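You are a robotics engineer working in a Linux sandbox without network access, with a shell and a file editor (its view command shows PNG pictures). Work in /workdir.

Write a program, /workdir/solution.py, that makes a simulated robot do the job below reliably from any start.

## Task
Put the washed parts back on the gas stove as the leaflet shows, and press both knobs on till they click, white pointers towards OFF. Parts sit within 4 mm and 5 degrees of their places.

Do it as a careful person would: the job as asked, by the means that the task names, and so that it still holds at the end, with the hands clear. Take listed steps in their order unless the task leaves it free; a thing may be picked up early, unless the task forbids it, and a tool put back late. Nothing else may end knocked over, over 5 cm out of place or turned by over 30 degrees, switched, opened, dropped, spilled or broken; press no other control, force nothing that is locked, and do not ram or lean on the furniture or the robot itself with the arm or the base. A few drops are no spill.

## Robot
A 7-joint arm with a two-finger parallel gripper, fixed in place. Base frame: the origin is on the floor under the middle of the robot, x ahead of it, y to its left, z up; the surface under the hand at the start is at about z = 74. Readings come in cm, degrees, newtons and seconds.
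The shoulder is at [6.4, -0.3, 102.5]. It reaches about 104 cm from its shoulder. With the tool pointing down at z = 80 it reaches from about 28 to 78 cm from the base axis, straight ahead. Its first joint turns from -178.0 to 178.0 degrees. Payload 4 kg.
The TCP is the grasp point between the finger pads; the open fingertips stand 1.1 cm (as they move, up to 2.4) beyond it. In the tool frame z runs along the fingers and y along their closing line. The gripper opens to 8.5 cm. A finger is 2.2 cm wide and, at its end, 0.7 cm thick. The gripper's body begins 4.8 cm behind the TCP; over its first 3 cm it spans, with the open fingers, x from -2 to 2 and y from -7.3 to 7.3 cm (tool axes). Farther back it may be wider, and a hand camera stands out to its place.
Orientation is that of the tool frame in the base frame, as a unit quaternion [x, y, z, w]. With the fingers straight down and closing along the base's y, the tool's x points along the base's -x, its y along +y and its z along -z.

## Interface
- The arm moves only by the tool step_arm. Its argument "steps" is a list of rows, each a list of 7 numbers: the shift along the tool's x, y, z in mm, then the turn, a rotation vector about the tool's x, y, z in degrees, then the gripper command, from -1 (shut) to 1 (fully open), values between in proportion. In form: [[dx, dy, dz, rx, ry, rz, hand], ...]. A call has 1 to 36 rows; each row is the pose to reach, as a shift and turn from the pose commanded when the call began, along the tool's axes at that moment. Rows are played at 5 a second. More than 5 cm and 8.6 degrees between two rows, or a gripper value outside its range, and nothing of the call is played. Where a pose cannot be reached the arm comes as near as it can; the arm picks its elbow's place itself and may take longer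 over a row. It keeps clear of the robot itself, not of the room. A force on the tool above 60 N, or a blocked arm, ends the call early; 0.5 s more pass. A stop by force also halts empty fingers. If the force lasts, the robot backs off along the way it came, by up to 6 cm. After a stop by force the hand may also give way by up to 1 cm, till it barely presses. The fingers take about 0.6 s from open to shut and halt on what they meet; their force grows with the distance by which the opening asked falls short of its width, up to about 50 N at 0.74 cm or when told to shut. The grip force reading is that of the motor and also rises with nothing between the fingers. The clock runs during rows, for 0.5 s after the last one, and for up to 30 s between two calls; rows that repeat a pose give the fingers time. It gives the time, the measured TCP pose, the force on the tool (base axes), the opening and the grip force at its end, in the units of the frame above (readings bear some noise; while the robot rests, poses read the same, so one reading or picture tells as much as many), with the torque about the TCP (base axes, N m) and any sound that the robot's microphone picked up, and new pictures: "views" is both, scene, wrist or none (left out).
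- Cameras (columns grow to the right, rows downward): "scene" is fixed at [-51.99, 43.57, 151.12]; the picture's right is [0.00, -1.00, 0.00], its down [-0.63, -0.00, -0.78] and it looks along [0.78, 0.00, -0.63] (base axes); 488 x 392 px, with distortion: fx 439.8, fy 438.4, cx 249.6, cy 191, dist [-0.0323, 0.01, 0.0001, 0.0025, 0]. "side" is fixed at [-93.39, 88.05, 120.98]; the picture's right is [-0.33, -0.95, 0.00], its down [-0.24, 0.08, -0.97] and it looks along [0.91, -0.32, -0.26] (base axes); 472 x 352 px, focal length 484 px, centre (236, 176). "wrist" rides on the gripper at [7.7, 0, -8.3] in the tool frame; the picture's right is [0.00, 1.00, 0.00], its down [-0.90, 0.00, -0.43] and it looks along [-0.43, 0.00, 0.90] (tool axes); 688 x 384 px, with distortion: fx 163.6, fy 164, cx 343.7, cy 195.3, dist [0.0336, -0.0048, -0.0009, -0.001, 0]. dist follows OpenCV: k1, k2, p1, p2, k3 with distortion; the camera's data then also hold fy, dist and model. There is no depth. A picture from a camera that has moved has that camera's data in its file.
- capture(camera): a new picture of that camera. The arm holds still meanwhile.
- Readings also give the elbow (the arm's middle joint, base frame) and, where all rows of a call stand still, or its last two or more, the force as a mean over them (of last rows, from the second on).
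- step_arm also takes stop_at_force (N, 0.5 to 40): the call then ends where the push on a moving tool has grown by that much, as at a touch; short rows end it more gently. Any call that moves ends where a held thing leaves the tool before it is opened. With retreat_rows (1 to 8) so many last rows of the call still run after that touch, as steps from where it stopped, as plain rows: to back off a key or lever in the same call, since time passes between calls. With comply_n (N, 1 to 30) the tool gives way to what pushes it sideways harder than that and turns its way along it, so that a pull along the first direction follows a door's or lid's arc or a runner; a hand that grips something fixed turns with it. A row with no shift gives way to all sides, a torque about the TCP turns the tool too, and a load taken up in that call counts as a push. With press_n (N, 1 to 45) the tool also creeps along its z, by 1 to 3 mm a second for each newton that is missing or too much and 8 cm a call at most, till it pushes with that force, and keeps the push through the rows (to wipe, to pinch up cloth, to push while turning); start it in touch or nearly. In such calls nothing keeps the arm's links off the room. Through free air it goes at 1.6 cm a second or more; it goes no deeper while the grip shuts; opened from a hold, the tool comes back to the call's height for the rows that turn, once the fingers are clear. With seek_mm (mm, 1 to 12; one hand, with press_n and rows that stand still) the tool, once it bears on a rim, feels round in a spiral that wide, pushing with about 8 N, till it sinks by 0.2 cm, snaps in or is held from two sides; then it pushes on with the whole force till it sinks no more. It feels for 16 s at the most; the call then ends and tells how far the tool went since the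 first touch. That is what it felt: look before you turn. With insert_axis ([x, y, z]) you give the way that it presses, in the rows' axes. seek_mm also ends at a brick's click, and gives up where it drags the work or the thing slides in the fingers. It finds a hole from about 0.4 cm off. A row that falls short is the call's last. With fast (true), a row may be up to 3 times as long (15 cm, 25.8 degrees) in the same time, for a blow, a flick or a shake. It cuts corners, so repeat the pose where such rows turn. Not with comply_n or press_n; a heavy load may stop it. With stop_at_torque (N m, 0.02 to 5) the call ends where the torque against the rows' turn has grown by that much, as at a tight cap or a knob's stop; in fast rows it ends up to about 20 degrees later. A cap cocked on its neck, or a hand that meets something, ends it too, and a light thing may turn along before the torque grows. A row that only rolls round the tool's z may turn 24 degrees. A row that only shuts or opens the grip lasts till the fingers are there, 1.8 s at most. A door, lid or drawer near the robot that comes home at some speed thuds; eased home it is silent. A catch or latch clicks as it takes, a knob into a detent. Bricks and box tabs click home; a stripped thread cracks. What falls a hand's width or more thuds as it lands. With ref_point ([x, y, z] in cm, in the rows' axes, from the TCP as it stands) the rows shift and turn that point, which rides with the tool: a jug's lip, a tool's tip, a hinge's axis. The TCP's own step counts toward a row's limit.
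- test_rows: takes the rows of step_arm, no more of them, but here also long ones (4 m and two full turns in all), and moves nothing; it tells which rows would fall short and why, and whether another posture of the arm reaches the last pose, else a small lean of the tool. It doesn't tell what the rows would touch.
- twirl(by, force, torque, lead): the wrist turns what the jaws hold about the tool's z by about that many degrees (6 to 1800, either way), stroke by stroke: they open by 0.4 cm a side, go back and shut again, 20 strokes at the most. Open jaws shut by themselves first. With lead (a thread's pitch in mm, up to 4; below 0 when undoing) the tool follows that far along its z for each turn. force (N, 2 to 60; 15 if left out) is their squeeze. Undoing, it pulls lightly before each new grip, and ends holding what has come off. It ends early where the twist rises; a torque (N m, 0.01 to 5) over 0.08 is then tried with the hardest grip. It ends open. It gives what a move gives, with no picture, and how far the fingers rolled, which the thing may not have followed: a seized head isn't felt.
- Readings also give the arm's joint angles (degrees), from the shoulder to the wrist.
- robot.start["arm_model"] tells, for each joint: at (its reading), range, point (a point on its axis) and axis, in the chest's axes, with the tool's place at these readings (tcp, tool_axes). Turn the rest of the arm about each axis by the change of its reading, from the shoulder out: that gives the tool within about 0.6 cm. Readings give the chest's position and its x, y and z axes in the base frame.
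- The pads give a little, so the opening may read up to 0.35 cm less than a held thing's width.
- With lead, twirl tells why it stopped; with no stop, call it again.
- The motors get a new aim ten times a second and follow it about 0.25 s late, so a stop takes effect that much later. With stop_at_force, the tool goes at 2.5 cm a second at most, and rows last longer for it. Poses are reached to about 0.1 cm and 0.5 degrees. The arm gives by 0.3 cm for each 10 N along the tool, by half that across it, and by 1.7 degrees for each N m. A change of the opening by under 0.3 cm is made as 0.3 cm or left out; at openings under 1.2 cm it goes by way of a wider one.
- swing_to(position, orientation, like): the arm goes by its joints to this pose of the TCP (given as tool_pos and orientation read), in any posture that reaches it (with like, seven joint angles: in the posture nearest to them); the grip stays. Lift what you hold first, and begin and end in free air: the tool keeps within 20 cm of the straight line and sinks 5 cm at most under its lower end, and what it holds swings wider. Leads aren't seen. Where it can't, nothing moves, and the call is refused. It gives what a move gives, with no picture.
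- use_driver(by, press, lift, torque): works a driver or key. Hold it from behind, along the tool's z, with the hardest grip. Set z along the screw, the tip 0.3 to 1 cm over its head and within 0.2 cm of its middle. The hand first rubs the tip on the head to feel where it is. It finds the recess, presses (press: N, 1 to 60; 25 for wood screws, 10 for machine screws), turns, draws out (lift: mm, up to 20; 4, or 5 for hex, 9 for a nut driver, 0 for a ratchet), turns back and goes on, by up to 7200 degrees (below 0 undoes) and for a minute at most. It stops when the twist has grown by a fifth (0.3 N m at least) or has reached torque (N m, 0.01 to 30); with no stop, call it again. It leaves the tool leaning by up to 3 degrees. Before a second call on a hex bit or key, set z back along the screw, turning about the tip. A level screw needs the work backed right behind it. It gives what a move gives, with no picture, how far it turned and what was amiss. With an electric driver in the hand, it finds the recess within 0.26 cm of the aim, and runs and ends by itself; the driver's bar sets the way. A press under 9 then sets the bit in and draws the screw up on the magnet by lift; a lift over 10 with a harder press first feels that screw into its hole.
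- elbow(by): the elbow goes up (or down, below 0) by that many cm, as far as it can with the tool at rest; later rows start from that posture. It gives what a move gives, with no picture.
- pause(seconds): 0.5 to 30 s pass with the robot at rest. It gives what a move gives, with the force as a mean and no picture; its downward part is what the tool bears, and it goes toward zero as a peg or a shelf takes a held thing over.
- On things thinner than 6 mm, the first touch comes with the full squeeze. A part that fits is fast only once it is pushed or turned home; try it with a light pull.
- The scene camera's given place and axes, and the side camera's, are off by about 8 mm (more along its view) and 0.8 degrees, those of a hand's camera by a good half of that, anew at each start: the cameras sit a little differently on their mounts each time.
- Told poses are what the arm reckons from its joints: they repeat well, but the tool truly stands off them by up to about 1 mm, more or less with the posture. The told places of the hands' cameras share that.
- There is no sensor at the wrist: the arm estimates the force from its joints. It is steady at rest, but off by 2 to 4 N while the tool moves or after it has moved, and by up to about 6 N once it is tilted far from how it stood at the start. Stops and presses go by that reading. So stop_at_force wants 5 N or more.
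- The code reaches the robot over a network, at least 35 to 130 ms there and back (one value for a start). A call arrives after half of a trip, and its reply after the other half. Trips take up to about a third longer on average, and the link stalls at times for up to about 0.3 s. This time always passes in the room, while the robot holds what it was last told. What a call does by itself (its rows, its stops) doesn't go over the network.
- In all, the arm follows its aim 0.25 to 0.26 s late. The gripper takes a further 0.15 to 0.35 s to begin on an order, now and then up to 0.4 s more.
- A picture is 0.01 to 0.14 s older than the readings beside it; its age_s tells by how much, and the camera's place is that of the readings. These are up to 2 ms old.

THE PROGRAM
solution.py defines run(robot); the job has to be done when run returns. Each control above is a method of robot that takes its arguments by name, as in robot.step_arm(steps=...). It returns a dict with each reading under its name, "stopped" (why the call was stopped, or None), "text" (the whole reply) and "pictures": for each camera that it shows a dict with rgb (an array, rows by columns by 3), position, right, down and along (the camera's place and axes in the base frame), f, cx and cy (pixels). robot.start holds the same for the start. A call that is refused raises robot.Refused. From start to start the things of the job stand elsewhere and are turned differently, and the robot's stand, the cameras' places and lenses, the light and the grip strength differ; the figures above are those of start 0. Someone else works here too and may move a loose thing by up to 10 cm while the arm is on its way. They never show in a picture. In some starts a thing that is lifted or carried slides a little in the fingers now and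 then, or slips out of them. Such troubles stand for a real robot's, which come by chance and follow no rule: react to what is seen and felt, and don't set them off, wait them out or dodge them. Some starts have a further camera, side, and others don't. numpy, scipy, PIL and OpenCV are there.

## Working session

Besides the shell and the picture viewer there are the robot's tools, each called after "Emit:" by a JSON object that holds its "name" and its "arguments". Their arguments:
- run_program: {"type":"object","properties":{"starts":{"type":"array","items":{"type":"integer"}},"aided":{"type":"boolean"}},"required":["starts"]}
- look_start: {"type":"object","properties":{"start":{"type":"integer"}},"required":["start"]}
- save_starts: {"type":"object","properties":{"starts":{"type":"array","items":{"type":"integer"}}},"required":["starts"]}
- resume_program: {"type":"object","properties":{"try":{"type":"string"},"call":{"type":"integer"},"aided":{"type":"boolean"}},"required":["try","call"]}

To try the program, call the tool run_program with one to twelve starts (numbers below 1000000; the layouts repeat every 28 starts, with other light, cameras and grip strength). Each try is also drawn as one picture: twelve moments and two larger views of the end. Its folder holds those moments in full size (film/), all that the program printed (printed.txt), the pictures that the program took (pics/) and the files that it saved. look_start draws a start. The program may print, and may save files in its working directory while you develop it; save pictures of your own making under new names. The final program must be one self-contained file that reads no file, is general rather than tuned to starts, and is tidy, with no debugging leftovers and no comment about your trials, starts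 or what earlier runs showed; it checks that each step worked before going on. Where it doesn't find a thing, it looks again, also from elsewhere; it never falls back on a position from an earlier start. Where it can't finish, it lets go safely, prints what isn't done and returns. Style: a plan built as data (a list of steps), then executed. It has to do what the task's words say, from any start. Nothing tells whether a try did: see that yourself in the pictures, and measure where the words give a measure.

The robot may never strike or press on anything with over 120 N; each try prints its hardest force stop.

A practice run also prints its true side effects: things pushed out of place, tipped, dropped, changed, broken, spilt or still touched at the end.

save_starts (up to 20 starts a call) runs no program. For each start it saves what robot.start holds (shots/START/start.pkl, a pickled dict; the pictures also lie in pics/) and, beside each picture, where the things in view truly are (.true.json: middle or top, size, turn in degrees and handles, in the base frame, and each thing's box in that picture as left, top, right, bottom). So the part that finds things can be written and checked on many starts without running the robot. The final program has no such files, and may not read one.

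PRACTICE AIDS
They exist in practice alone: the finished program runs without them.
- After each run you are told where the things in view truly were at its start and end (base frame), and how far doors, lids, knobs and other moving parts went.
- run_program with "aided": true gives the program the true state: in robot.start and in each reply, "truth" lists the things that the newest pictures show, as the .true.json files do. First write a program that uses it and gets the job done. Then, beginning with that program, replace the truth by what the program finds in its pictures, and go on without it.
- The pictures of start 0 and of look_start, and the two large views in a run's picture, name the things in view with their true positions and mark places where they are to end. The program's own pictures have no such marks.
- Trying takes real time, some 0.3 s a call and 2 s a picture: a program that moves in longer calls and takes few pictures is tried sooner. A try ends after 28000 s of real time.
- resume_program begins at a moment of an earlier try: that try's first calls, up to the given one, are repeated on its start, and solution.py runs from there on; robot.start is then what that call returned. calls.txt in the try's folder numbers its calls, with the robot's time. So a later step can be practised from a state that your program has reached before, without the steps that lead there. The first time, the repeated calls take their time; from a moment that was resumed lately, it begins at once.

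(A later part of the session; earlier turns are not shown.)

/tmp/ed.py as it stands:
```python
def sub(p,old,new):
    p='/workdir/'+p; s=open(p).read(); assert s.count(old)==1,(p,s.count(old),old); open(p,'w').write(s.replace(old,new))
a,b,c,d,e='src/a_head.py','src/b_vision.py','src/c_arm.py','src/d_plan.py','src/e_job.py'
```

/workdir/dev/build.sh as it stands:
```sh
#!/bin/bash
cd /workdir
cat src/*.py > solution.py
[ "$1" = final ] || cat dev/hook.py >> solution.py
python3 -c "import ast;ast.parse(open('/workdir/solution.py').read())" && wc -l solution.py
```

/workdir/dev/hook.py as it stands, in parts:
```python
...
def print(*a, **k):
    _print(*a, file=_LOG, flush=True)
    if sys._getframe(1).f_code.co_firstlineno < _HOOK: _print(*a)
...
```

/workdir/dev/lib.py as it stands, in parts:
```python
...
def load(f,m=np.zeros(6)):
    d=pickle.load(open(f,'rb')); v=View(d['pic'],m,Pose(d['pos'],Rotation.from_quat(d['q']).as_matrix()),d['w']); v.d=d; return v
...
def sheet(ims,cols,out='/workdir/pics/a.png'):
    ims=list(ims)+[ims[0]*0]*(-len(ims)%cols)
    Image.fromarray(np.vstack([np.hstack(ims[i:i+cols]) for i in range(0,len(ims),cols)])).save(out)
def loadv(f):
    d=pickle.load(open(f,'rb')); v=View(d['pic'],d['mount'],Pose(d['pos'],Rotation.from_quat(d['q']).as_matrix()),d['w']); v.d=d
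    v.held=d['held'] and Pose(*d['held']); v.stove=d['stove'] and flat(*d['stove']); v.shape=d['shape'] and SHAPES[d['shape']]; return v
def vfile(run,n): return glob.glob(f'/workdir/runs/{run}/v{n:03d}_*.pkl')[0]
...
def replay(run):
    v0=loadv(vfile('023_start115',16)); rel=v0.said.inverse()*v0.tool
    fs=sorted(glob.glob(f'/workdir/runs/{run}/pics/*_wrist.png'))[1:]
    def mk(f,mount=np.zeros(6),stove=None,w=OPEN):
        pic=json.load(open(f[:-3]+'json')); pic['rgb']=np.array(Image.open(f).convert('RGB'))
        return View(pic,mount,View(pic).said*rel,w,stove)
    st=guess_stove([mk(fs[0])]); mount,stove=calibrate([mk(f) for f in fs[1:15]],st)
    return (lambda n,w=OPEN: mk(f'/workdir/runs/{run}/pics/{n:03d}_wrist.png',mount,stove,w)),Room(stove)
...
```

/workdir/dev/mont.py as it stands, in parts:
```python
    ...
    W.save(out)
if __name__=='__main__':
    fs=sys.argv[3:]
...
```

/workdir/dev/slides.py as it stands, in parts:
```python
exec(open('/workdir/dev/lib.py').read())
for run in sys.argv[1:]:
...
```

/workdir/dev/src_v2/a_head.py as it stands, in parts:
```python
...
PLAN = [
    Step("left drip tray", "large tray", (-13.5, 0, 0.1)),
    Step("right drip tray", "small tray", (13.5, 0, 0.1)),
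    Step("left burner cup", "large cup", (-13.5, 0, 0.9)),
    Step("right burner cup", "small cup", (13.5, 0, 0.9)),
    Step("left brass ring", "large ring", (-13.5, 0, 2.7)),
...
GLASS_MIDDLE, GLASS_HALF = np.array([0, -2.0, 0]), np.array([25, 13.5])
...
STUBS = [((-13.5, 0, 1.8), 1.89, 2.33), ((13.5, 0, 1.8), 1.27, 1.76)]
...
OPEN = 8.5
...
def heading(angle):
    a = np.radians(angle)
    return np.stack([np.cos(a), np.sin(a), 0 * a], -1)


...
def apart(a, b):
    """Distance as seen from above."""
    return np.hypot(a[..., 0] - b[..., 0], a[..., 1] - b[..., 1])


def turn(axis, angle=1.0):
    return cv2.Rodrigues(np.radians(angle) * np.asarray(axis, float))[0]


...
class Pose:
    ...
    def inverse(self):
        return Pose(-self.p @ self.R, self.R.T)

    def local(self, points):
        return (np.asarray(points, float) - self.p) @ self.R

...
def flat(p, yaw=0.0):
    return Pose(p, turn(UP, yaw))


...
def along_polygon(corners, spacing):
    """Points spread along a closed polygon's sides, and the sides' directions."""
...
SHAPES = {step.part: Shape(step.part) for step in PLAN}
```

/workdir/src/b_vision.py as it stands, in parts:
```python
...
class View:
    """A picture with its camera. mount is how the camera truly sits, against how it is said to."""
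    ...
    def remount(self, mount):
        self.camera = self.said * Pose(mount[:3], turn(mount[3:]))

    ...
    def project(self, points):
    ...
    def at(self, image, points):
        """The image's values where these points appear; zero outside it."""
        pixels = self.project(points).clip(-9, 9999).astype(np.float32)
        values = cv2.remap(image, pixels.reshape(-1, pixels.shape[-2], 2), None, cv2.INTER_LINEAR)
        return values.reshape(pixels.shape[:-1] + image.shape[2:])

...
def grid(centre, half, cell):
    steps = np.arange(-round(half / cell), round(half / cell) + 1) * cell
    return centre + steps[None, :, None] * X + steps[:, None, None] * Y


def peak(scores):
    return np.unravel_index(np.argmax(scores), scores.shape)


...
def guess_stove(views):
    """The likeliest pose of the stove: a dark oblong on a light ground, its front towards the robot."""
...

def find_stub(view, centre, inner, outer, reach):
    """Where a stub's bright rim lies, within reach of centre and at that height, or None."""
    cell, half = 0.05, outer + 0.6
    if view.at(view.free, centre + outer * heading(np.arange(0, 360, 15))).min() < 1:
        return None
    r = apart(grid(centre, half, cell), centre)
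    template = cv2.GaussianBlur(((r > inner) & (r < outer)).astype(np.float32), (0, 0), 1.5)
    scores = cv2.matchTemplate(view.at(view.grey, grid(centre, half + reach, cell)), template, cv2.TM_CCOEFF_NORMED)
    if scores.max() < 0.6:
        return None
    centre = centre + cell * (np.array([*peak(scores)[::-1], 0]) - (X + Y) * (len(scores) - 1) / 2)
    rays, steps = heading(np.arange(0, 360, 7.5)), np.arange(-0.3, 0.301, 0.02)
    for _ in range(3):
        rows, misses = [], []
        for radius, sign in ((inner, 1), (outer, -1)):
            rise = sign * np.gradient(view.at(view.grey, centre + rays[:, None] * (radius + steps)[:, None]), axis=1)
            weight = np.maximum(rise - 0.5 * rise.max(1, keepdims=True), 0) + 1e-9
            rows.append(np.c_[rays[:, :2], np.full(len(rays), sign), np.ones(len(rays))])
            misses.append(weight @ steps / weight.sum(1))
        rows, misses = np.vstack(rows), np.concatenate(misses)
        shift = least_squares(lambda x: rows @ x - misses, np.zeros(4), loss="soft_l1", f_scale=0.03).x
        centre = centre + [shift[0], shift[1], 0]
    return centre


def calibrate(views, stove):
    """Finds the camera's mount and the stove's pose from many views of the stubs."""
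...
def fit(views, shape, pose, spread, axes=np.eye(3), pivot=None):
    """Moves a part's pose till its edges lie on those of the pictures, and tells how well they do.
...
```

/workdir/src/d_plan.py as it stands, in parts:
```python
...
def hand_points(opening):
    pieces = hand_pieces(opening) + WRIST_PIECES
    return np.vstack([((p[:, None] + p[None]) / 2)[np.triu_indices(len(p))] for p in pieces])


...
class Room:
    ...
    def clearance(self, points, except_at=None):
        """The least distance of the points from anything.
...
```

View /workdir/pics/a.png

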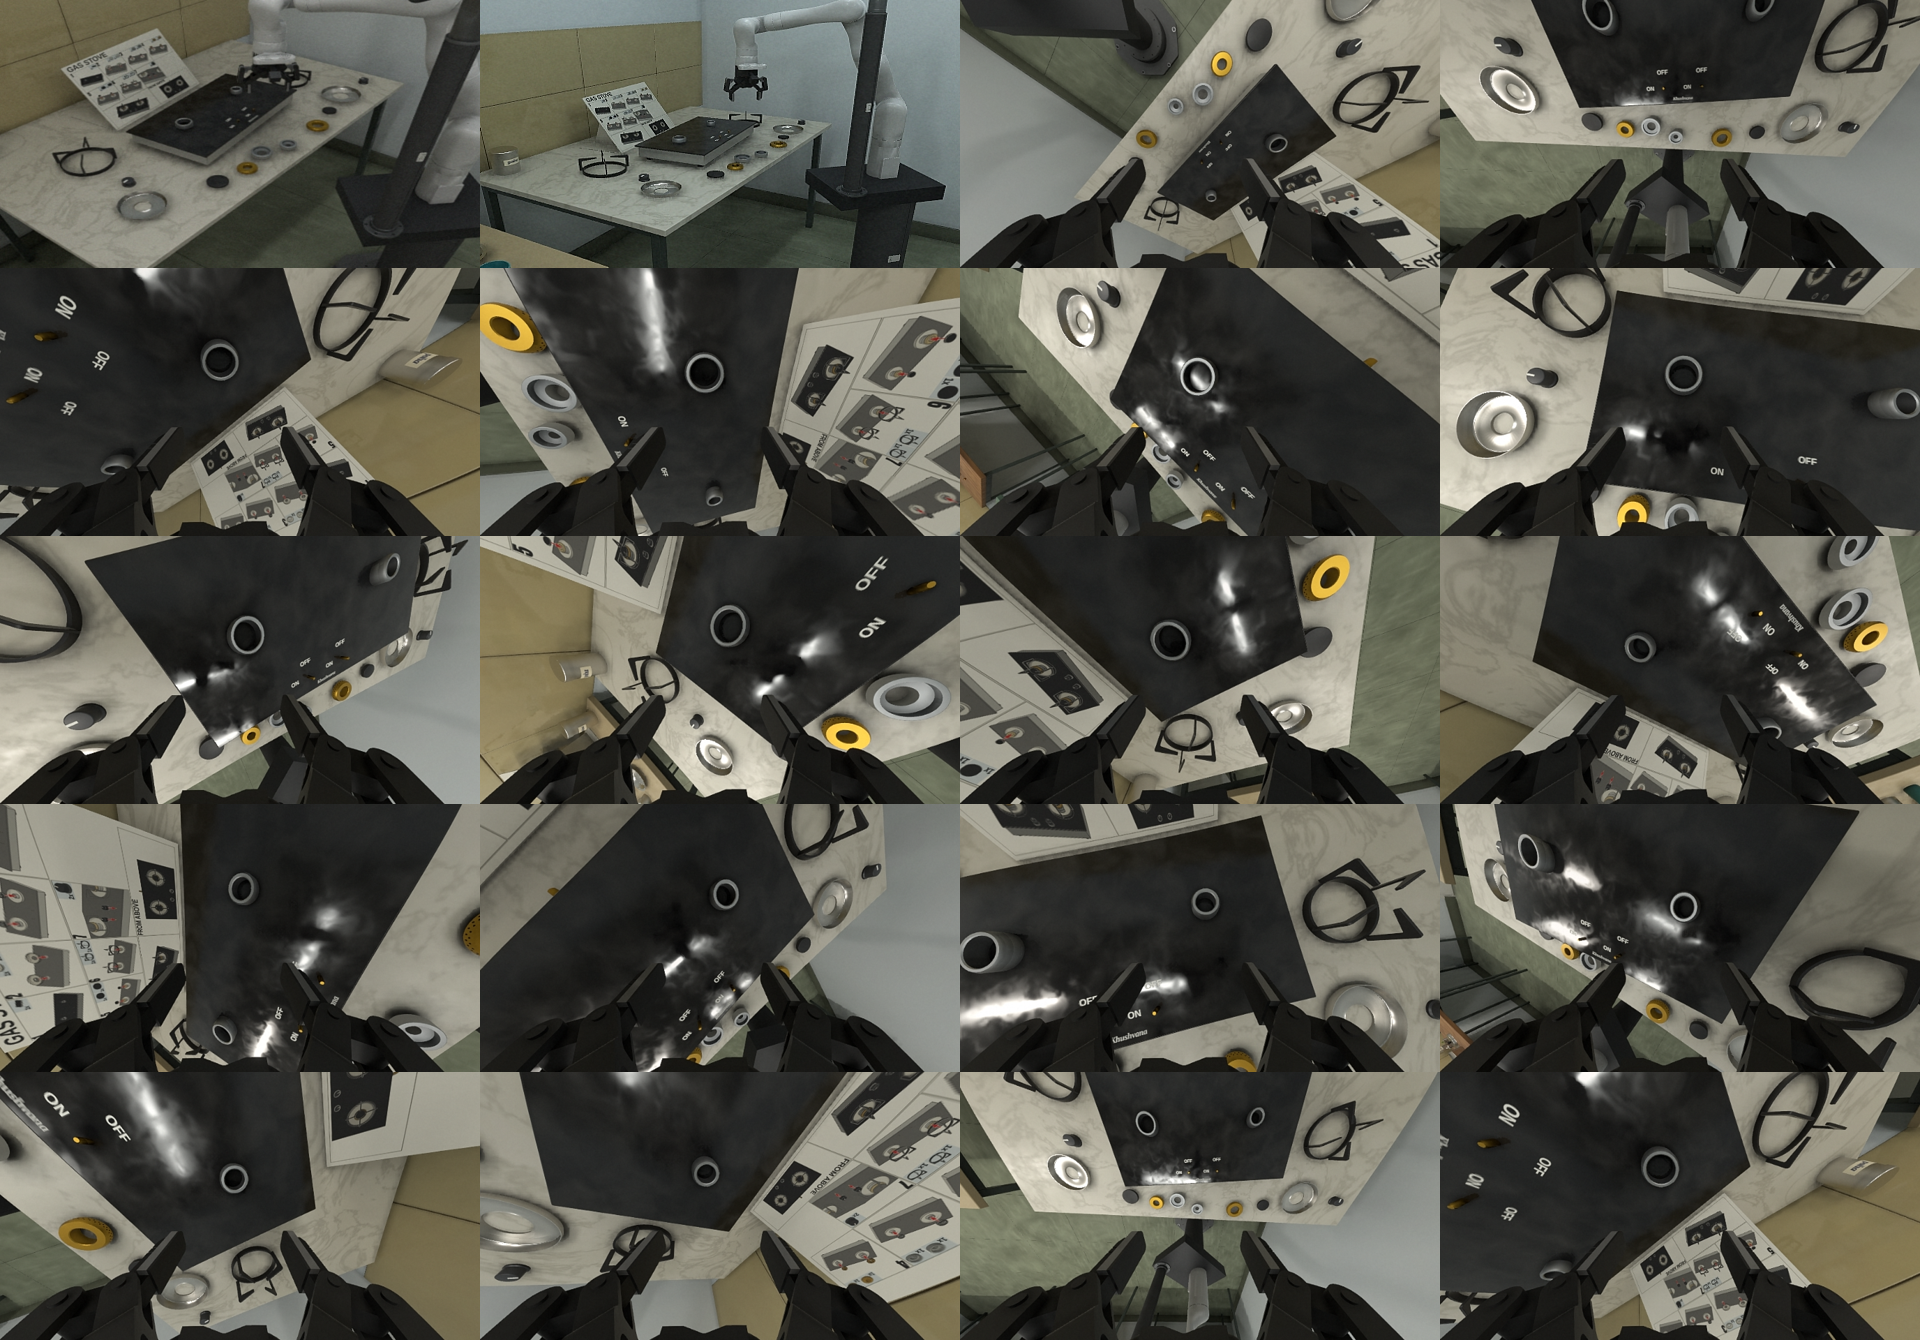

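View /workdir/runs/027_start193/film.png

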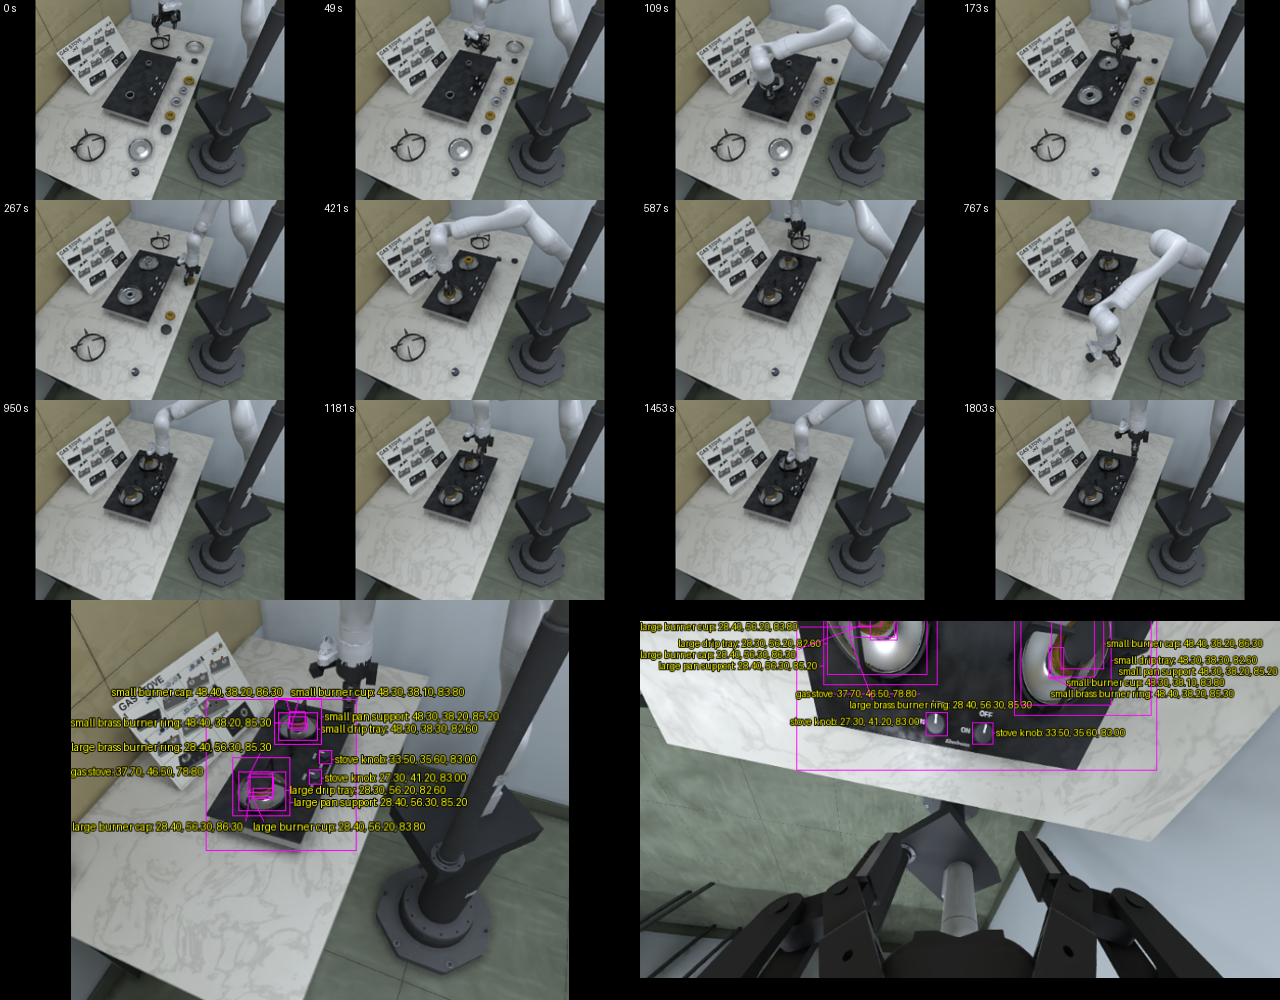

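```bash
cd /workdir; cat > /tmp/t42.py <<'EOF'
exec(open('/workdir/dev/lib.py').read())
v0=loadv(vfile('023_start115',16)); rel=v0.said.inverse()*v0.tool
def mk(f):
    pic=json.load(open(f[:-3]+'json')); pic['rgb']=np.array(Image.open(f).convert('RGB'))
    return View(pic,np.zeros(6),View(pic).said*rel,OPEN)
def cal(views,stove,verbose):
    def residuals(x):
        for view in views: view.remount(x[:6])
        pose = flat(x[6:9], x[9])
        return np.concatenate([view.project(pose(stub)) - pixel for view, stub, pixel in seen] + [x[:6] * 0.3])
    x = np.r_[np.zeros(6), stove.p, stove.yaw]
    for reach in (2.0, 0.8, 0.5):
        seen = []
        for view in views:
            for stub, inner, outer in STUBS:
                centre = find_stub(view, flat(x[6:9], x[9])(stub), inner, outer, reach)
                if centre is not None: seen.append((view, stub, view.project(centre)))
        if len(seen)<5: print('few',len(seen)); return
        x = least_squares(residuals, x, loss="soft_l1", f_scale=0.3).x
        r=residuals(x); error = np.percentile(np.abs(r), 80)
        if verbose or reach==.5: print('  ',reach,len(seen),round(error,2),x)
    if verbose: print([(views.index(v),int(s[0]),*np.round(e,1).tolist()) for (v,s,_),e in zip(seen,r[:-6].reshape(-1,2))])
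if __name__=='__main__':
  for run in sys.argv[1:]:
    fs=sorted(glob.glob(f'/workdir/runs/{run}/pics/*_wrist.png'))[1:]
    for k in range(3 if '194' in run else 1):
        st=guess_stove([mk(fs[15*k])]); print(run,'guess',st.p,st.yaw)
        cal([mk(f) for f in fs[15*k+1:15*k+15]],st,'194' in run)
EOF
python3 /tmp/t42.py 027_start194 027_start185 027_start190 027_start191 027_start192 027_start193 027_start195 027_start196 027_start197 027_start198; cat runs/027_start194/pics/004_wrist.json
```

```text
027_start194 guess [52.29 52.53 81.75] -40.00000000000002
few 4
027_start194 guess [52.29 52.53 81.75] -40.00000000000002
few 4
027_start194 guess [51.23 52.58 81.75] -37.99999999999999
few 1
027_start185 guess [59.49 43.34 81.75] -48.000000000000036
   0.5 18 0.18 [  0.1   -0.04  -0.34  -0.38  -0.31   0.17  58.68  43.7   81.73 -47.92]
027_start190 guess [64.    9.   81.75] -90.00000000000001
   0.5 17 0.16 [ -0.23  -0.32  -0.1   -0.23  -0.01   0.19  63.98   9.33  81.77 -88.75]
027_start191 guess [57.58 42.23 81.75] -51.999999999999986
   0.5 17 0.19 [  0.1   -0.09  -0.35  -0.46  -0.02  -0.38  57.23  42.3   81.75 -51.52]
027_start192 guess [47.44 40.39 81.75] -46.00000000000001
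   0.5 18 0.22 [  0.08   0.14   0.76   0.1   -0.03  -0.11  46.99  39.92  81.75 -45.  ]
027_start193 guess [38.39 48.44 81.75] -44.00000000000002
   0.5 16 0.17 [  0.12   0.17   0.59   0.21   0.34   0.54  38.44  47.53  81.77 -43.15]
027_start195 guess [44.29 53.53 81.75] -40.00000000000002
   0.5 17 0.14 [ -0.12   0.44  -0.1    0.17   0.1    0.03  44.3   52.71  81.76 -40.23]
027_start196 guess [48.39 55.44 81.75] -44.00000000000002
   0.5 17 0.18 [ -0.24   0.15   0.59   0.12   0.25   0.27  48.16  55.45  81.78 -44.45]
027_start197 guess [53.44 39.39 81.75] -46.00000000000001
   0.5 18 0.18 [  0.12  -0.09  -0.09  -0.63   0.08   0.03  53.02  38.76  81.7  -45.45]
027_start198 guess [44.49 50.34 81.75] -48.000000000000036
   0.5 17 0.16 [  0.33  -0.26  -1.36   0.11   0.36  -0.13  45.29  50.7   81.74 -46.58]
{"position": [45.73, 44.28, 111.64], "right": [0.746, -0.6659, 0.0024], "down": [-0.6009, -0.6716, 0.4334], "along": [-0.287, -0.3248, -0.9012], "f": 163.6, "cx": 343.7, "cy": 195.3, "fy": 164.0, "dist": [0.0336, -0.0048, -0.0009, -0.001, 0], "model": "radial", "age_s": 0.022}
```

```bash
cd /workdir; cat > /tmp/t43.py <<'EOF'
import sys; sys.argv=sys.argv[:1]
exec(open('/tmp/t42.py').read())
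fs=sorted(glob.glob('/workdir/runs/027_start194/pics/*_wrist.png'))[1:]
st=guess_stove([mk(fs[0])]); ims=[]
for i,f in enumerate(fs[1:15]):
    v=mk(f); stub,inner,outer=STUBS[i>=7]; c=st(stub); cell=.05; half=outer+.6; reach=4
    r = apart(grid(c, half, cell), c)
    template = cv2.GaussianBlur(((r > inner) & (r < outer)).astype(np.float32), (0, 0), 1.5)
    I=v.at(v.grey, grid(c, half + reach, cell))
    s = cv2.matchTemplate(I, template, cv2.TM_CCOEFF_NORMED)
    print(i,round(s.max(),2),(np.array(peak(s))[::-1]-(len(s)-1)/2)*cell, v.at(v.free, c + outer * heading(np.arange(0, 360, 15))).min())
    ims.append(cv2.resize(np.dstack([I]*3).clip(0,255).astype(np.uint8),(260,260)))
sheet(ims,7)
EOF
python3 /tmp/t43.py
```

```text
0 0.69 [-0.55 -2.85] 1.0
1 0.57 [-1. -2.] 1.0
2 0.21 [-0.95 -0.95] 1.0
3 0.31 [-0.15 -0.9 ] 1.0
4 0.51 [ 0.65 -0.8 ] 1.0
5 0.34 [ 1.3  -0.95] 1.0
6 0.48 [ 1.45 -2.25] 1.0
7 0.62 [ 1.8  -2.05] 1.0
8 0.53 [ 1.85 -1.15] 1.0
9 0.71 [ 1.45 -0.6 ] 1.0
10 0.55 [ 0.9 -0.3] 1.0
11 0.36 [ 0.3 -0.4] 1.0
12 0.72 [-0.4  -1.05] 1.0
13 0.8 [-0.45 -2.  ] 1.0
```

View /workdir/pics/a.png

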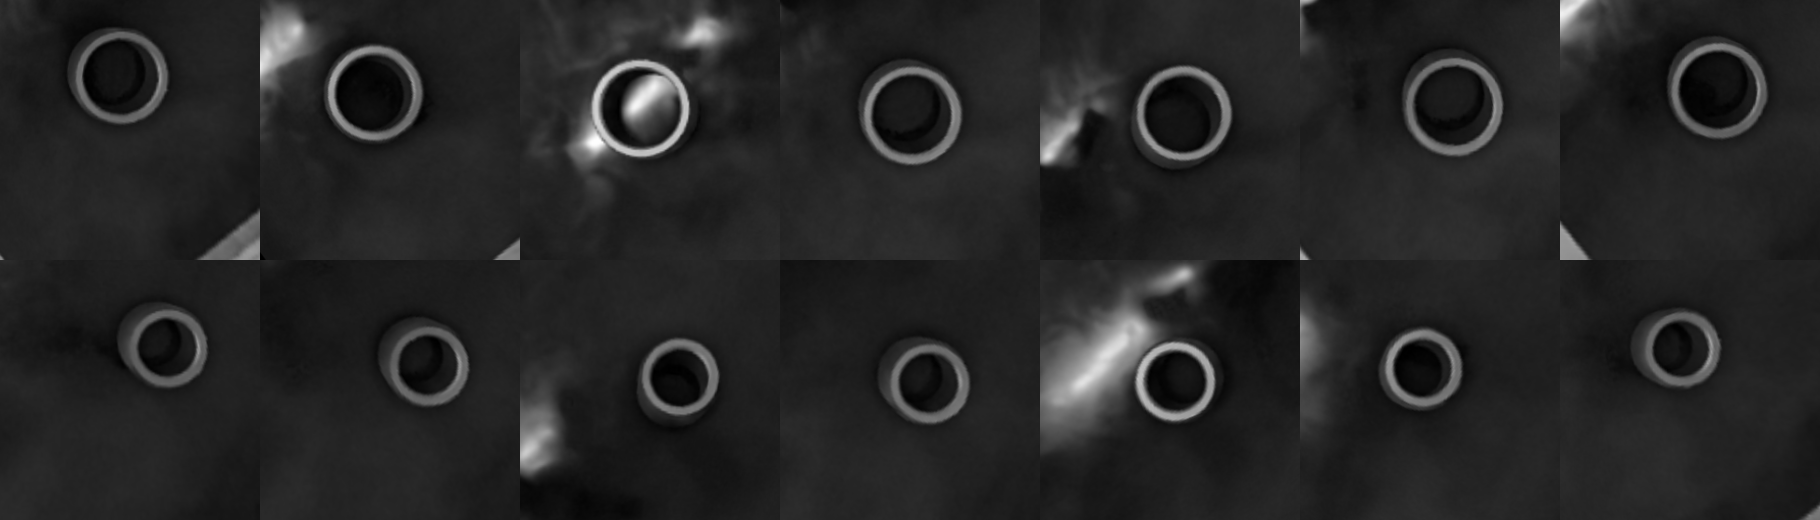

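```bash
cd /workdir; cp -r src dev/src_v3; cat > /tmp/e7.py <<'EOF'
exec(open('/tmp/ed.py').read())
sub(b,'''def find_stub(view, centre, inner, outer, reach):
    """Where a stub's bright rim lies, within reach of centre and at that height, or None."""
    cell, half = 0.05, outer + 0.6
''','''def find_stub(view, centre, inner, outer, reach, sizes):
    """Where a stub's bright rim lies, within reach of centre, at that height and in one of the sizes; or None."""
    def match(size):
        template = cv2.GaussianBlur(((r > size * inner) & (r < size * outer)).astype(np.float32), (0, 0), 1.5)
        return size, cv2.matchTemplate(image, template, cv2.TM_CCOEFF_NORMED)

    cell, half = 0.05, outer + 0.6
''')
sub(b,'''    r = apart(grid(centre, half, cell), centre)
    template = cv2.GaussianBlur(((r > inner) & (r < outer)).astype(np.float32), (0, 0), 1.5)
    scores = cv2.matchTemplate(view.at(view.grey, grid(centre, half + reach, cell)), template, cv2.TM_CCOEFF_NORMED)
''','''    r, image = apart(grid(centre, half, cell), centre), view.at(view.grey, grid(centre, half + reach, cell))
    size, scores = max(map(match, sizes), key=lambda option: option[1].max())
''')
sub(b,'for radius, sign in ((inner, 1), (outer, -1)):','for radius, sign in ((size * inner, 1), (size * outer, -1)):')
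sub(b,'''    for reach in (2.0, 0.8, 0.5):
''','''    for reach, sizes in ((6.0, np.arange(0.8, 1.21, 0.04)), (2.0, (0.95, 1, 1.05)), (0.5, (1,))):
''')
sub(b,'inner, outer, reach)\n                if','inner, outer, reach, sizes)\n                if')
EOF
python3 /tmp/e7.py; dev/build.sh; cat > /tmp/t44.py <<'EOF'
import sys; A=sys.argv[1:]; sys.argv=sys.argv[:1]
exec(open('/tmp/t42.py').read())
import multiprocessing as mp
cv2.setNumThreads(1)
def work(run):
    fs=sorted(glob.glob(f'{run}/pics/*_wrist.png'))[1:16]; vs=[mk(f) for f in fs]; out=[]
    t=time.time()
    try: m0,s0=calibrate(vs[1:],guess_stove(vs[:1]))
    except Trouble as e: return f'{run} FAIL {e}'
    t=time.time()-t
    rng=np.random.default_rng(abs(hash(run))%1000)
    for k in range(3):
        m=rng.normal(size=6)*[.9,.9,1.2,.9,.9,.9]; D=Pose(m0[:3],turn(m0[3:]))*Pose(m[:3],turn(m[3:])).inverse(); ws=[]
        for v in vs:
            c=v.said*D; p=dict(v.picture,position=c.p,right=c.R[:,0],down=c.R[:,1],along=c.R[:,2]); ws.append(View(p,np.zeros(6),v.tool))
        try: m1,s1=calibrate(ws[1:],guess_stove(ws[:1])); out.append(f'{np.linalg.norm(m[:3]):.1f}:{np.linalg.norm(s1.p-s0.p):.2f}')
        except Trouble as e: out.append(f'FAIL {m} {e}')
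    return f'{run} {t:.1f}s {m0} {s0.p} {s0.yaw:.1f} {out}'
with mp.Pool(2) as P:
    for r in P.imap(work,sorted(glob.glob('runs/02[57]*'))): print(r,flush=True)
EOF
time OMP_NUM_THREADS=1 python3 /tmp/t44.py
```

```text
1648 solution.py
runs/025_start143 1.4s [ 0.53 -0.18 -0.4   0.6   0.14 -0.25] [54.7  45.08 81.75] -42.8 ['1.3:0.01', '2.4:0.00', '0.6:0.00']
runs/025_start150 1.4s [ 0.05 -0.56  0.02  0.35 -0.47 -0.46] [54.31 39.91 81.73] -44.7 ['3.0:0.03', '1.3:0.01', '1.3:0.01']
runs/025_start151 1.3s [ 0.18 -0.27 -0.69 -0.28 -0.25 -0.57] [51.3  51.45 81.77] -46.3 ['1.9:0.00', '0.8:0.00', '1.2:0.00']
runs/025_start152 1.3s [ 0.14  0.38  0.07 -0.19  0.13  0.24] [47.38 47.93 81.77] -51.2 ['2.4:0.01', '2.1:0.02', '0.6:0.00']
runs/025_start153 1.4s [-0.13 -0.12  0.49 -0.22  0.33 -0.07] [65.93  3.93 81.74] -93.7 ['2.2:0.00', '1.9:0.00', '2.5:0.00']
runs/025_start154 1.4s [-0.05  0.7  -0.42 -0.03 -0.03  0.23] [45.51 41.89 81.76] -44.6 ['1.6:0.00', '2.0:0.00', '0.8:0.00']
runs/025_start155 1.3s [-0.02 -0.12  0.2  -0.42 -0.14  0.58] [48.84 54.74 81.69] -44.6 ['2.6:0.00', '1.6:0.00', '1.7:0.01']
runs/025_start156 1.3s [ 0.48 -0.24 -0.39  0.14  0.18 -0.33] [53.04 52.11 81.72] -44.6 ['1.3:0.00', '2.5:0.01', '1.3:0.00']
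runs/025_start157 1.4s [ 0.11 -0.61 -0.29 -0.25  0.07  0.2 ] [58.67 43.72 81.79] -47.9 ['2.1:0.00', '1.8:0.00', '0.7:0.00']
runs/025_start158 1.4s [-0.57 -0.26 -0.71  0.37  0.45 -0.17] [62.83 -0.83 81.77] -91.4 ['2.4:0.00', '0.5:0.00', '0.6:0.00']
runs/027_start185 1.5s [ 0.1  -0.04 -0.34 -0.38 -0.31  0.17] [58.68 43.7  81.73] -47.9 ['0.8:0.00', '1.6:0.00', '1.0:0.00']
runs/027_start190 1.6s [-0.23 -0.32 -0.1  -0.23 -0.01  0.19] [63.98  9.33 81.77] -88.8 ['1.9:0.01', '1.0:0.00', '2.1:0.02']
runs/027_start191 1.5s [ 0.1  -0.09 -0.35 -0.46 -0.02 -0.38] [57.23 42.3  81.75] -51.5 ['1.5:0.00', '1.2:0.01', '1.2:0.01']
runs/027_start192 1.4s [ 0.08  0.14  0.76  0.1  -0.03 -0.11] [46.99 39.92 81.75] -45.0 ['1.4:0.00', '0.8:0.00', '2.0:0.00']
runs/027_start193 1.5s [0.12 0.17 0.59 0.21 0.34 0.53] [38.44 47.53 81.77] -43.2 ['0.9:0.00', '0.5:0.01', '1.6:0.00']
runs/027_start194 1.4s [ 0.59  0.28  1.68 -0.07  0.34  0.16] [52.74 50.95 81.79] -38.8 ['1.8:0.01', '1.2:0.01', '1.2:0.00']
runs/027_start195 1.4s [-0.12  0.44 -0.1   0.17  0.1   0.03] [44.3  52.71 81.76] -40.2 ['0.9:0.00', '1.4:0.00', '1.7:0.00']
runs/027_start196 1.4s [-0.24  0.14  0.59  0.12  0.25  0.27] [48.16 55.45 81.78] -44.4 ['2.3:0.01', '2.1:0.01', '1.3:0.00']
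runs/027_start197 1.4s [ 0.12 -0.09 -0.09 -0.63  0.08  0.03] [53.02 38.76 81.7 ] -45.4 ['1.8:0.00', '0.6:0.00', '2.6:0.01']
runs/027_start198 1.4s [ 0.33 -0.26 -1.36  0.11  0.36 -0.13] [45.29 50.7  81.74] -46.6 ['2.0:0.01', '1.8:0.00', '1.3:0.00']
real	1m13.565s
user	2m15.098s
sys	0m7.471s
```

```bash
cd /workdir; cat > /tmp/t45.py <<'EOF'
exec(open('/workdir/dev/lib.py').read())
run='027_start193'; V,room=replay(run); st=room.stove
ns=[int(os.path.basename(f)[:3]) if os.path.basename(f)[3]=='_' else int(os.path.basename(f)[:4]) for f in glob.glob(f'runs/{run}/pics/*_wrist.png')]
ns=sorted(ns)[1:]
calls=[l.split() for l in open(f'runs/{run}/calls.txt') if 'capture' in l]
print(len(ns),len(calls))
for n,c in zip(ns,calls):
    if not 300<float(c[1])<1050: continue
    v=V(n); cam=st.local(v.camera.p); s=''
    for k in (0,1):
        sh=SHAPES[PLAN[k].part]; P=st*flat(PLAN[k].seat)
        if apart(cam,np.array(PLAN[k].seat))<cam[2]*.9 and cam[2]>12:
            p,sc=fit([v],sh,P,(.25,.25,0,0,0,0)); s+=f' tray{k} {P.local(p.p)[:2]} {sc:.2f}'
    print(n,c[0],c[1],cam.round(),s)
EOF
python3 /tmp/t45.py
```

```text
248 248
227 193 304.4 [-18. -17.   7.] 
237 202 315.2 [-18. -17.   5.] 
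239 204 321.3 [15.  7. 15.]  tray1 [-0.06  0.21] 0.31
249 213 332.9 [ 6.  0. 18.]  tray1 [-0.2   0.22] 0.44
251 215 334.8 [14.  4. 18.]  tray1 [-0.06  0.22] 0.52
253 217 336.6 [21. -1. 18.]  tray1 [-0.05  0.21] 0.55
256 220 341.6 [-22. -24.  14.] 
258 222 346.1 [-28. -19.   7.] 
269 232 357.8 [-28. -18.   5.] 
276 239 366.5 [-31. -32.  19.] 
279 242 369.9 [-28. -18.  19.] 
282 244 372.0 [-13. -16.  19.]  tray0 [0. 0.] 0.00
285 246 397.4 [-26. -27.  10.] 
287 248 399.2 [-23. -17.  10.] 
289 250 401.1 [-14. -17.  10.] 
291 252 407.0 [-23. -14.   7.] 
299 260 416.6 [-23. -14.   5.] 
302 262 421.5 [-16.   7.  16.]  tray0 [0.08 0.06] 0.34
311 271 433.1 [-20.  -3.  19.]  tray0 [0.16 0.04] 0.40
313 273 435.0 [-15.   4.  19.]  tray0 [0.05 0.09] 0.49
315 275 436.9 [-7.  2. 19.]  tray0 [0.05 0.07] 0.46
318 278 441.9 [ 34. -25.  13.] 
321 280 446.4 [ 38. -19.   7.] 
328 287 455.0 [ 38. -19.   5.] 
330 289 460.7 [14.  7. 16.]  tray1 [-0.05  0.21] 0.36
338 296 470.7 [ 6.  0. 19.]  tray1 [0.01 0.19] 0.38
340 298 472.6 [14.  4. 19.]  tray1 [-0.05  0.22] 0.50
342 300 474.5 [21. -1. 19.]  tray1 [-0.04  0.19] 0.52
344 302 480.1 [-44.   9.  22.] 
346 304 485.0 [-42.   6.  13.] 
357 314 496.2 [-43.   7.  12.] 
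359 316 502.7 [-13.  -2.  20.]  tray0 [0.08 0.04] 0.35
368 325 516.5 [-20.  -3.  20.]  tray0 [0.09 0.06] 0.36
370 327 518.3 [-15.   4.  20.]  tray0 [0.02 0.1 ] 0.46
372 329 520.2 [-7.  2. 20.]  tray0 [0.07 0.08] 0.43
375 331 524.9 [45.  3. 21.] 
377 333 529.5 [47.  6. 12.] 
391 347 548.2 [32. 11. 23.] 
393 349 550.9 [49. 12. 23.] 
397 352 554.7 [57. -4. 23.] 
400 354 587.3 [36.  8. 14.] 
402 356 589.4 [48.  9. 14.] 
404 358 591.4 [53. -2. 14.] 
407 360 618.4 [46.  5. 12.] 
415 368 627.8 [46.  5. 10.] 
417 370 634.1 [14.  3. 18.]  tray1 [-0.06  0.19] 0.39
426 379 646.9 [ 6.  0. 19.]  tray1 [-0.02  0.19] 0.35
428 381 648.7 [14.  4. 19.]  tray1 [-0.01  0.2 ] 0.47
430 383 650.6 [21. -1. 20.]  tray1 [-0.04  0.18] 0.45
433 385 653.6 [ 32. -15.  12.] 
435 387 659.9 [ 40. -13.   7.] 
445 397 670.8 [ 39. -13.   6.] 
447 399 677.7 [-10.  -8.  13.]  tray0 [ 0.08 -0.03] 0.53
471 422 708.0 [-11. -14.  16.] 
473 424 709.8 [-5. -8. 16.]  tray0 [0. 0.] 0.00
475 426 711.7 [  3. -10.  16.] 
477 428 716.1 [-48. -18.  12.] 
479 430 720.6 [-53. -12.   7.] 
490 440 731.8 [-53. -12.   6.] 
496 446 739.9 [-54. -27.  18.] 
498 448 742.0 [-54. -14.  18.] 
500 450 744.0 [-41.  -9.  18.] 
503 452 766.7 [-47. -18.   9.] 
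505 454 768.6 [-46.  -9.   9.] 
507 456 770.4 [-38.  -7.   9.] 
509 458 780.5 [-36. -18.   6.] 
519 468 792.1 [-39. -16.   7.] 
528 476 811.0 [-49. -16.  18.] 
530 478 813.3 [-46.  -2.  17.] 
532 480 815.6 [-32.   0.  18.] 
534 482 839.6 [-46. -13.   8.] 
536 484 841.5 [-44.  -4.   9.] 
538 486 843.4 [-35.  -2.  12.] 
541 488 853.2 [-33.   2.   4.] 
546 493 860.0 [-34.   1.   3.] 
553 500 877.1 [-47. -17.  17.] 
555 502 879.2 [-44.  -3.  17.] 
557 504 881.2 [-31.  -1.  18.] 
560 506 902.4 [-44. -14.   8.] 
562 508 904.3 [-42.  -5.   9.] 
564 510 906.2 [-34.  -4.  13.] 
566 512 912.7 [-43.  -3.   7.] 
576 522 924.3 [-43.  -3.   6.] 
578 524 932.2 [ 3. -5. 13.]  tray1 [-0.01 -0.07] 0.38
584 530 938.3 [ 3. -5. 13.]  tray1 [-0.03 -0.04] 0.38
609 554 972.1 [ -3. -13.  16.] 
611 556 974.0 [ 4. -8. 16.]  tray1 [-0.01 -0.07] 0.50
613 558 975.9 [ 11. -11.  16.]  tray1 [0. 0.] 0.00
615 560 978.6 [ -7. -14.  25.]  tray0 [0. 0.] 0.00
617 562 980.6 [ 4. -5. 25.]  tray0 [ 0.25 -0.5 ] 0.34 tray1 [0.12 0.1 ] 0.35
619 564 982.7 [ 16. -11.  25.]  tray1 [ 0.04 -0.09] 0.46
622 566 1011.3 [ -3. -13.  16.] 
624 568 1013.2 [ 4. -8. 16.]  tray1 [-0.02 -0.09] 0.48
626 570 1015.1 [ 12. -12.  16.]  tray1 [0. 0.] 0.00
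628 572 1021.8 [ 4. -5. 15.]  tray1 [-0.01 -0.09] 0.36
636 580 1030.7 [ 3. -5. 13.]  tray1 [-0.04 -0.05] 0.41
638 582 1032.4 [ 3. -5. 13.]  tray1 [-0.02 -0.06] 0.39
644 588 1038.4 [ 3. -5. 13.]  tray1 [-0.02 -0.07] 0.38
```

```bash
cd /workdir; sed -n 455,513p runs/027_start193/calls.txt | awk '{printf "%s:%s%s ", $1,$2,substr($4,1,1)}'; cat > /tmp/t46.py <<'EOF'
exec(open('/workdir/dev/lib.py').read())
V,room=replay('027_start193'); st=room.stove; ims=[]
G=st(along_polygon(GLASS_MIDDLE+np.array([(-25,-13.5,0),(25,-13.5,0),(25,13.5,0),(-25,13.5,0)]),.7)[0])
for n in (507,509,519,532,538,541,546,557,564):
    v=V(n); im=cv2.resize(v.rgb.clip(0,255).astype(np.uint8),None,fx=2,fy=2)
    im=(255*(im/255.)**.6).astype(np.uint8)
    for u in v.project(G[v.camera.local(G)[:,2]>1])*2+.5: cv2.circle(im,tuple(int(x) for x in u.clip(-99,9999)),2,(255,0,0),-1)
    cv2.putText(im,str(n),(10,60),0,2,(255,255,0),3); ims.append(cv2.resize(im,(660,368),interpolation=cv2.INTER_AREA))
    T=st.inverse()*v.tool; print(n,T.p,T.R[:,2],T.R[:,1],'clear',round(room.clearance(v.tool(hand_points(4.7))),2))
sheet(ims,3)
EOF
python3 /tmp/t46.py
```

```text
455:770.4s 456:770.4c 457:780.5s 458:780.5c 459:781.6s 460:782.6s 461:783.6s 462:786.1s 463:787.1s 464:788.1s 465:789.0s 466:790.7s 467:792.1s 468:792.1c 469:797.6s 470:800.9s 471:802.2s 472:803.8s 473:808.6s 474:809.8e 475:811.0s 476:811.0c 477:813.2s 478:813.3c 479:815.5s 480:815.6c 481:839.5s 482:839.6c 483:841.4s 484:841.5c 485:843.3s 486:843.4c 487:853.2s 488:853.2c 489:855.7s 490:856.7s 491:858.6s 492:859.9s 493:860.0c 494:864.9s 495:868.4s 496:869.8s 497:871.3s 498:875.9s 499:877.0s 500:877.1c 501:879.1s 502:879.2c 503:881.1s 504:881.2c 505:902.2s 506:902.4c 507:904.2s 508:904.3c 509:906.1s 510:906.2c 511:912.6s 512:912.7c 513:913.7s 507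 [-32.78 -12.41   0.62] [ 0.    0.01 -1.  ] [0.73 0.69 0.01] clear 3.91
509 [-38.91 -15.6   -3.86] [-0.69  0.59 -0.42] [ 0.65  0.76 -0.  ] clear 1.98
519 [-41.65 -13.35  -3.07] [-0.69  0.59 -0.42] [ 0.65  0.76 -0.  ] clear 2.76
532 [-28.21  -5.47   9.58] [-0.  0. -1.] [ 0.81  0.59 -0.  ] clear 7.4
538 [-30.69  -8.     4.57] [-0.01  0.   -1.  ] [ 0.77  0.63 -0.  ] clear 3.53
541 [-39.06  -5.94  -0.77] [-0.29 -0.21 -0.93] [ 0.81 -0.57 -0.12] clear 4.2
546 [-40.3   -6.79  -1.96] [-0.29 -0.21 -0.93] [ 0.81 -0.57 -0.13] clear 3.0
557 [-26.64  -6.87   9.66] [ 0.  0. -1.] [0.81 0.58 0.  ] clear 7.49
564 [-29.05  -9.54   4.69] [ 0.  0. -1.] [0.78 0.62 0.  ] clear 2.68
```

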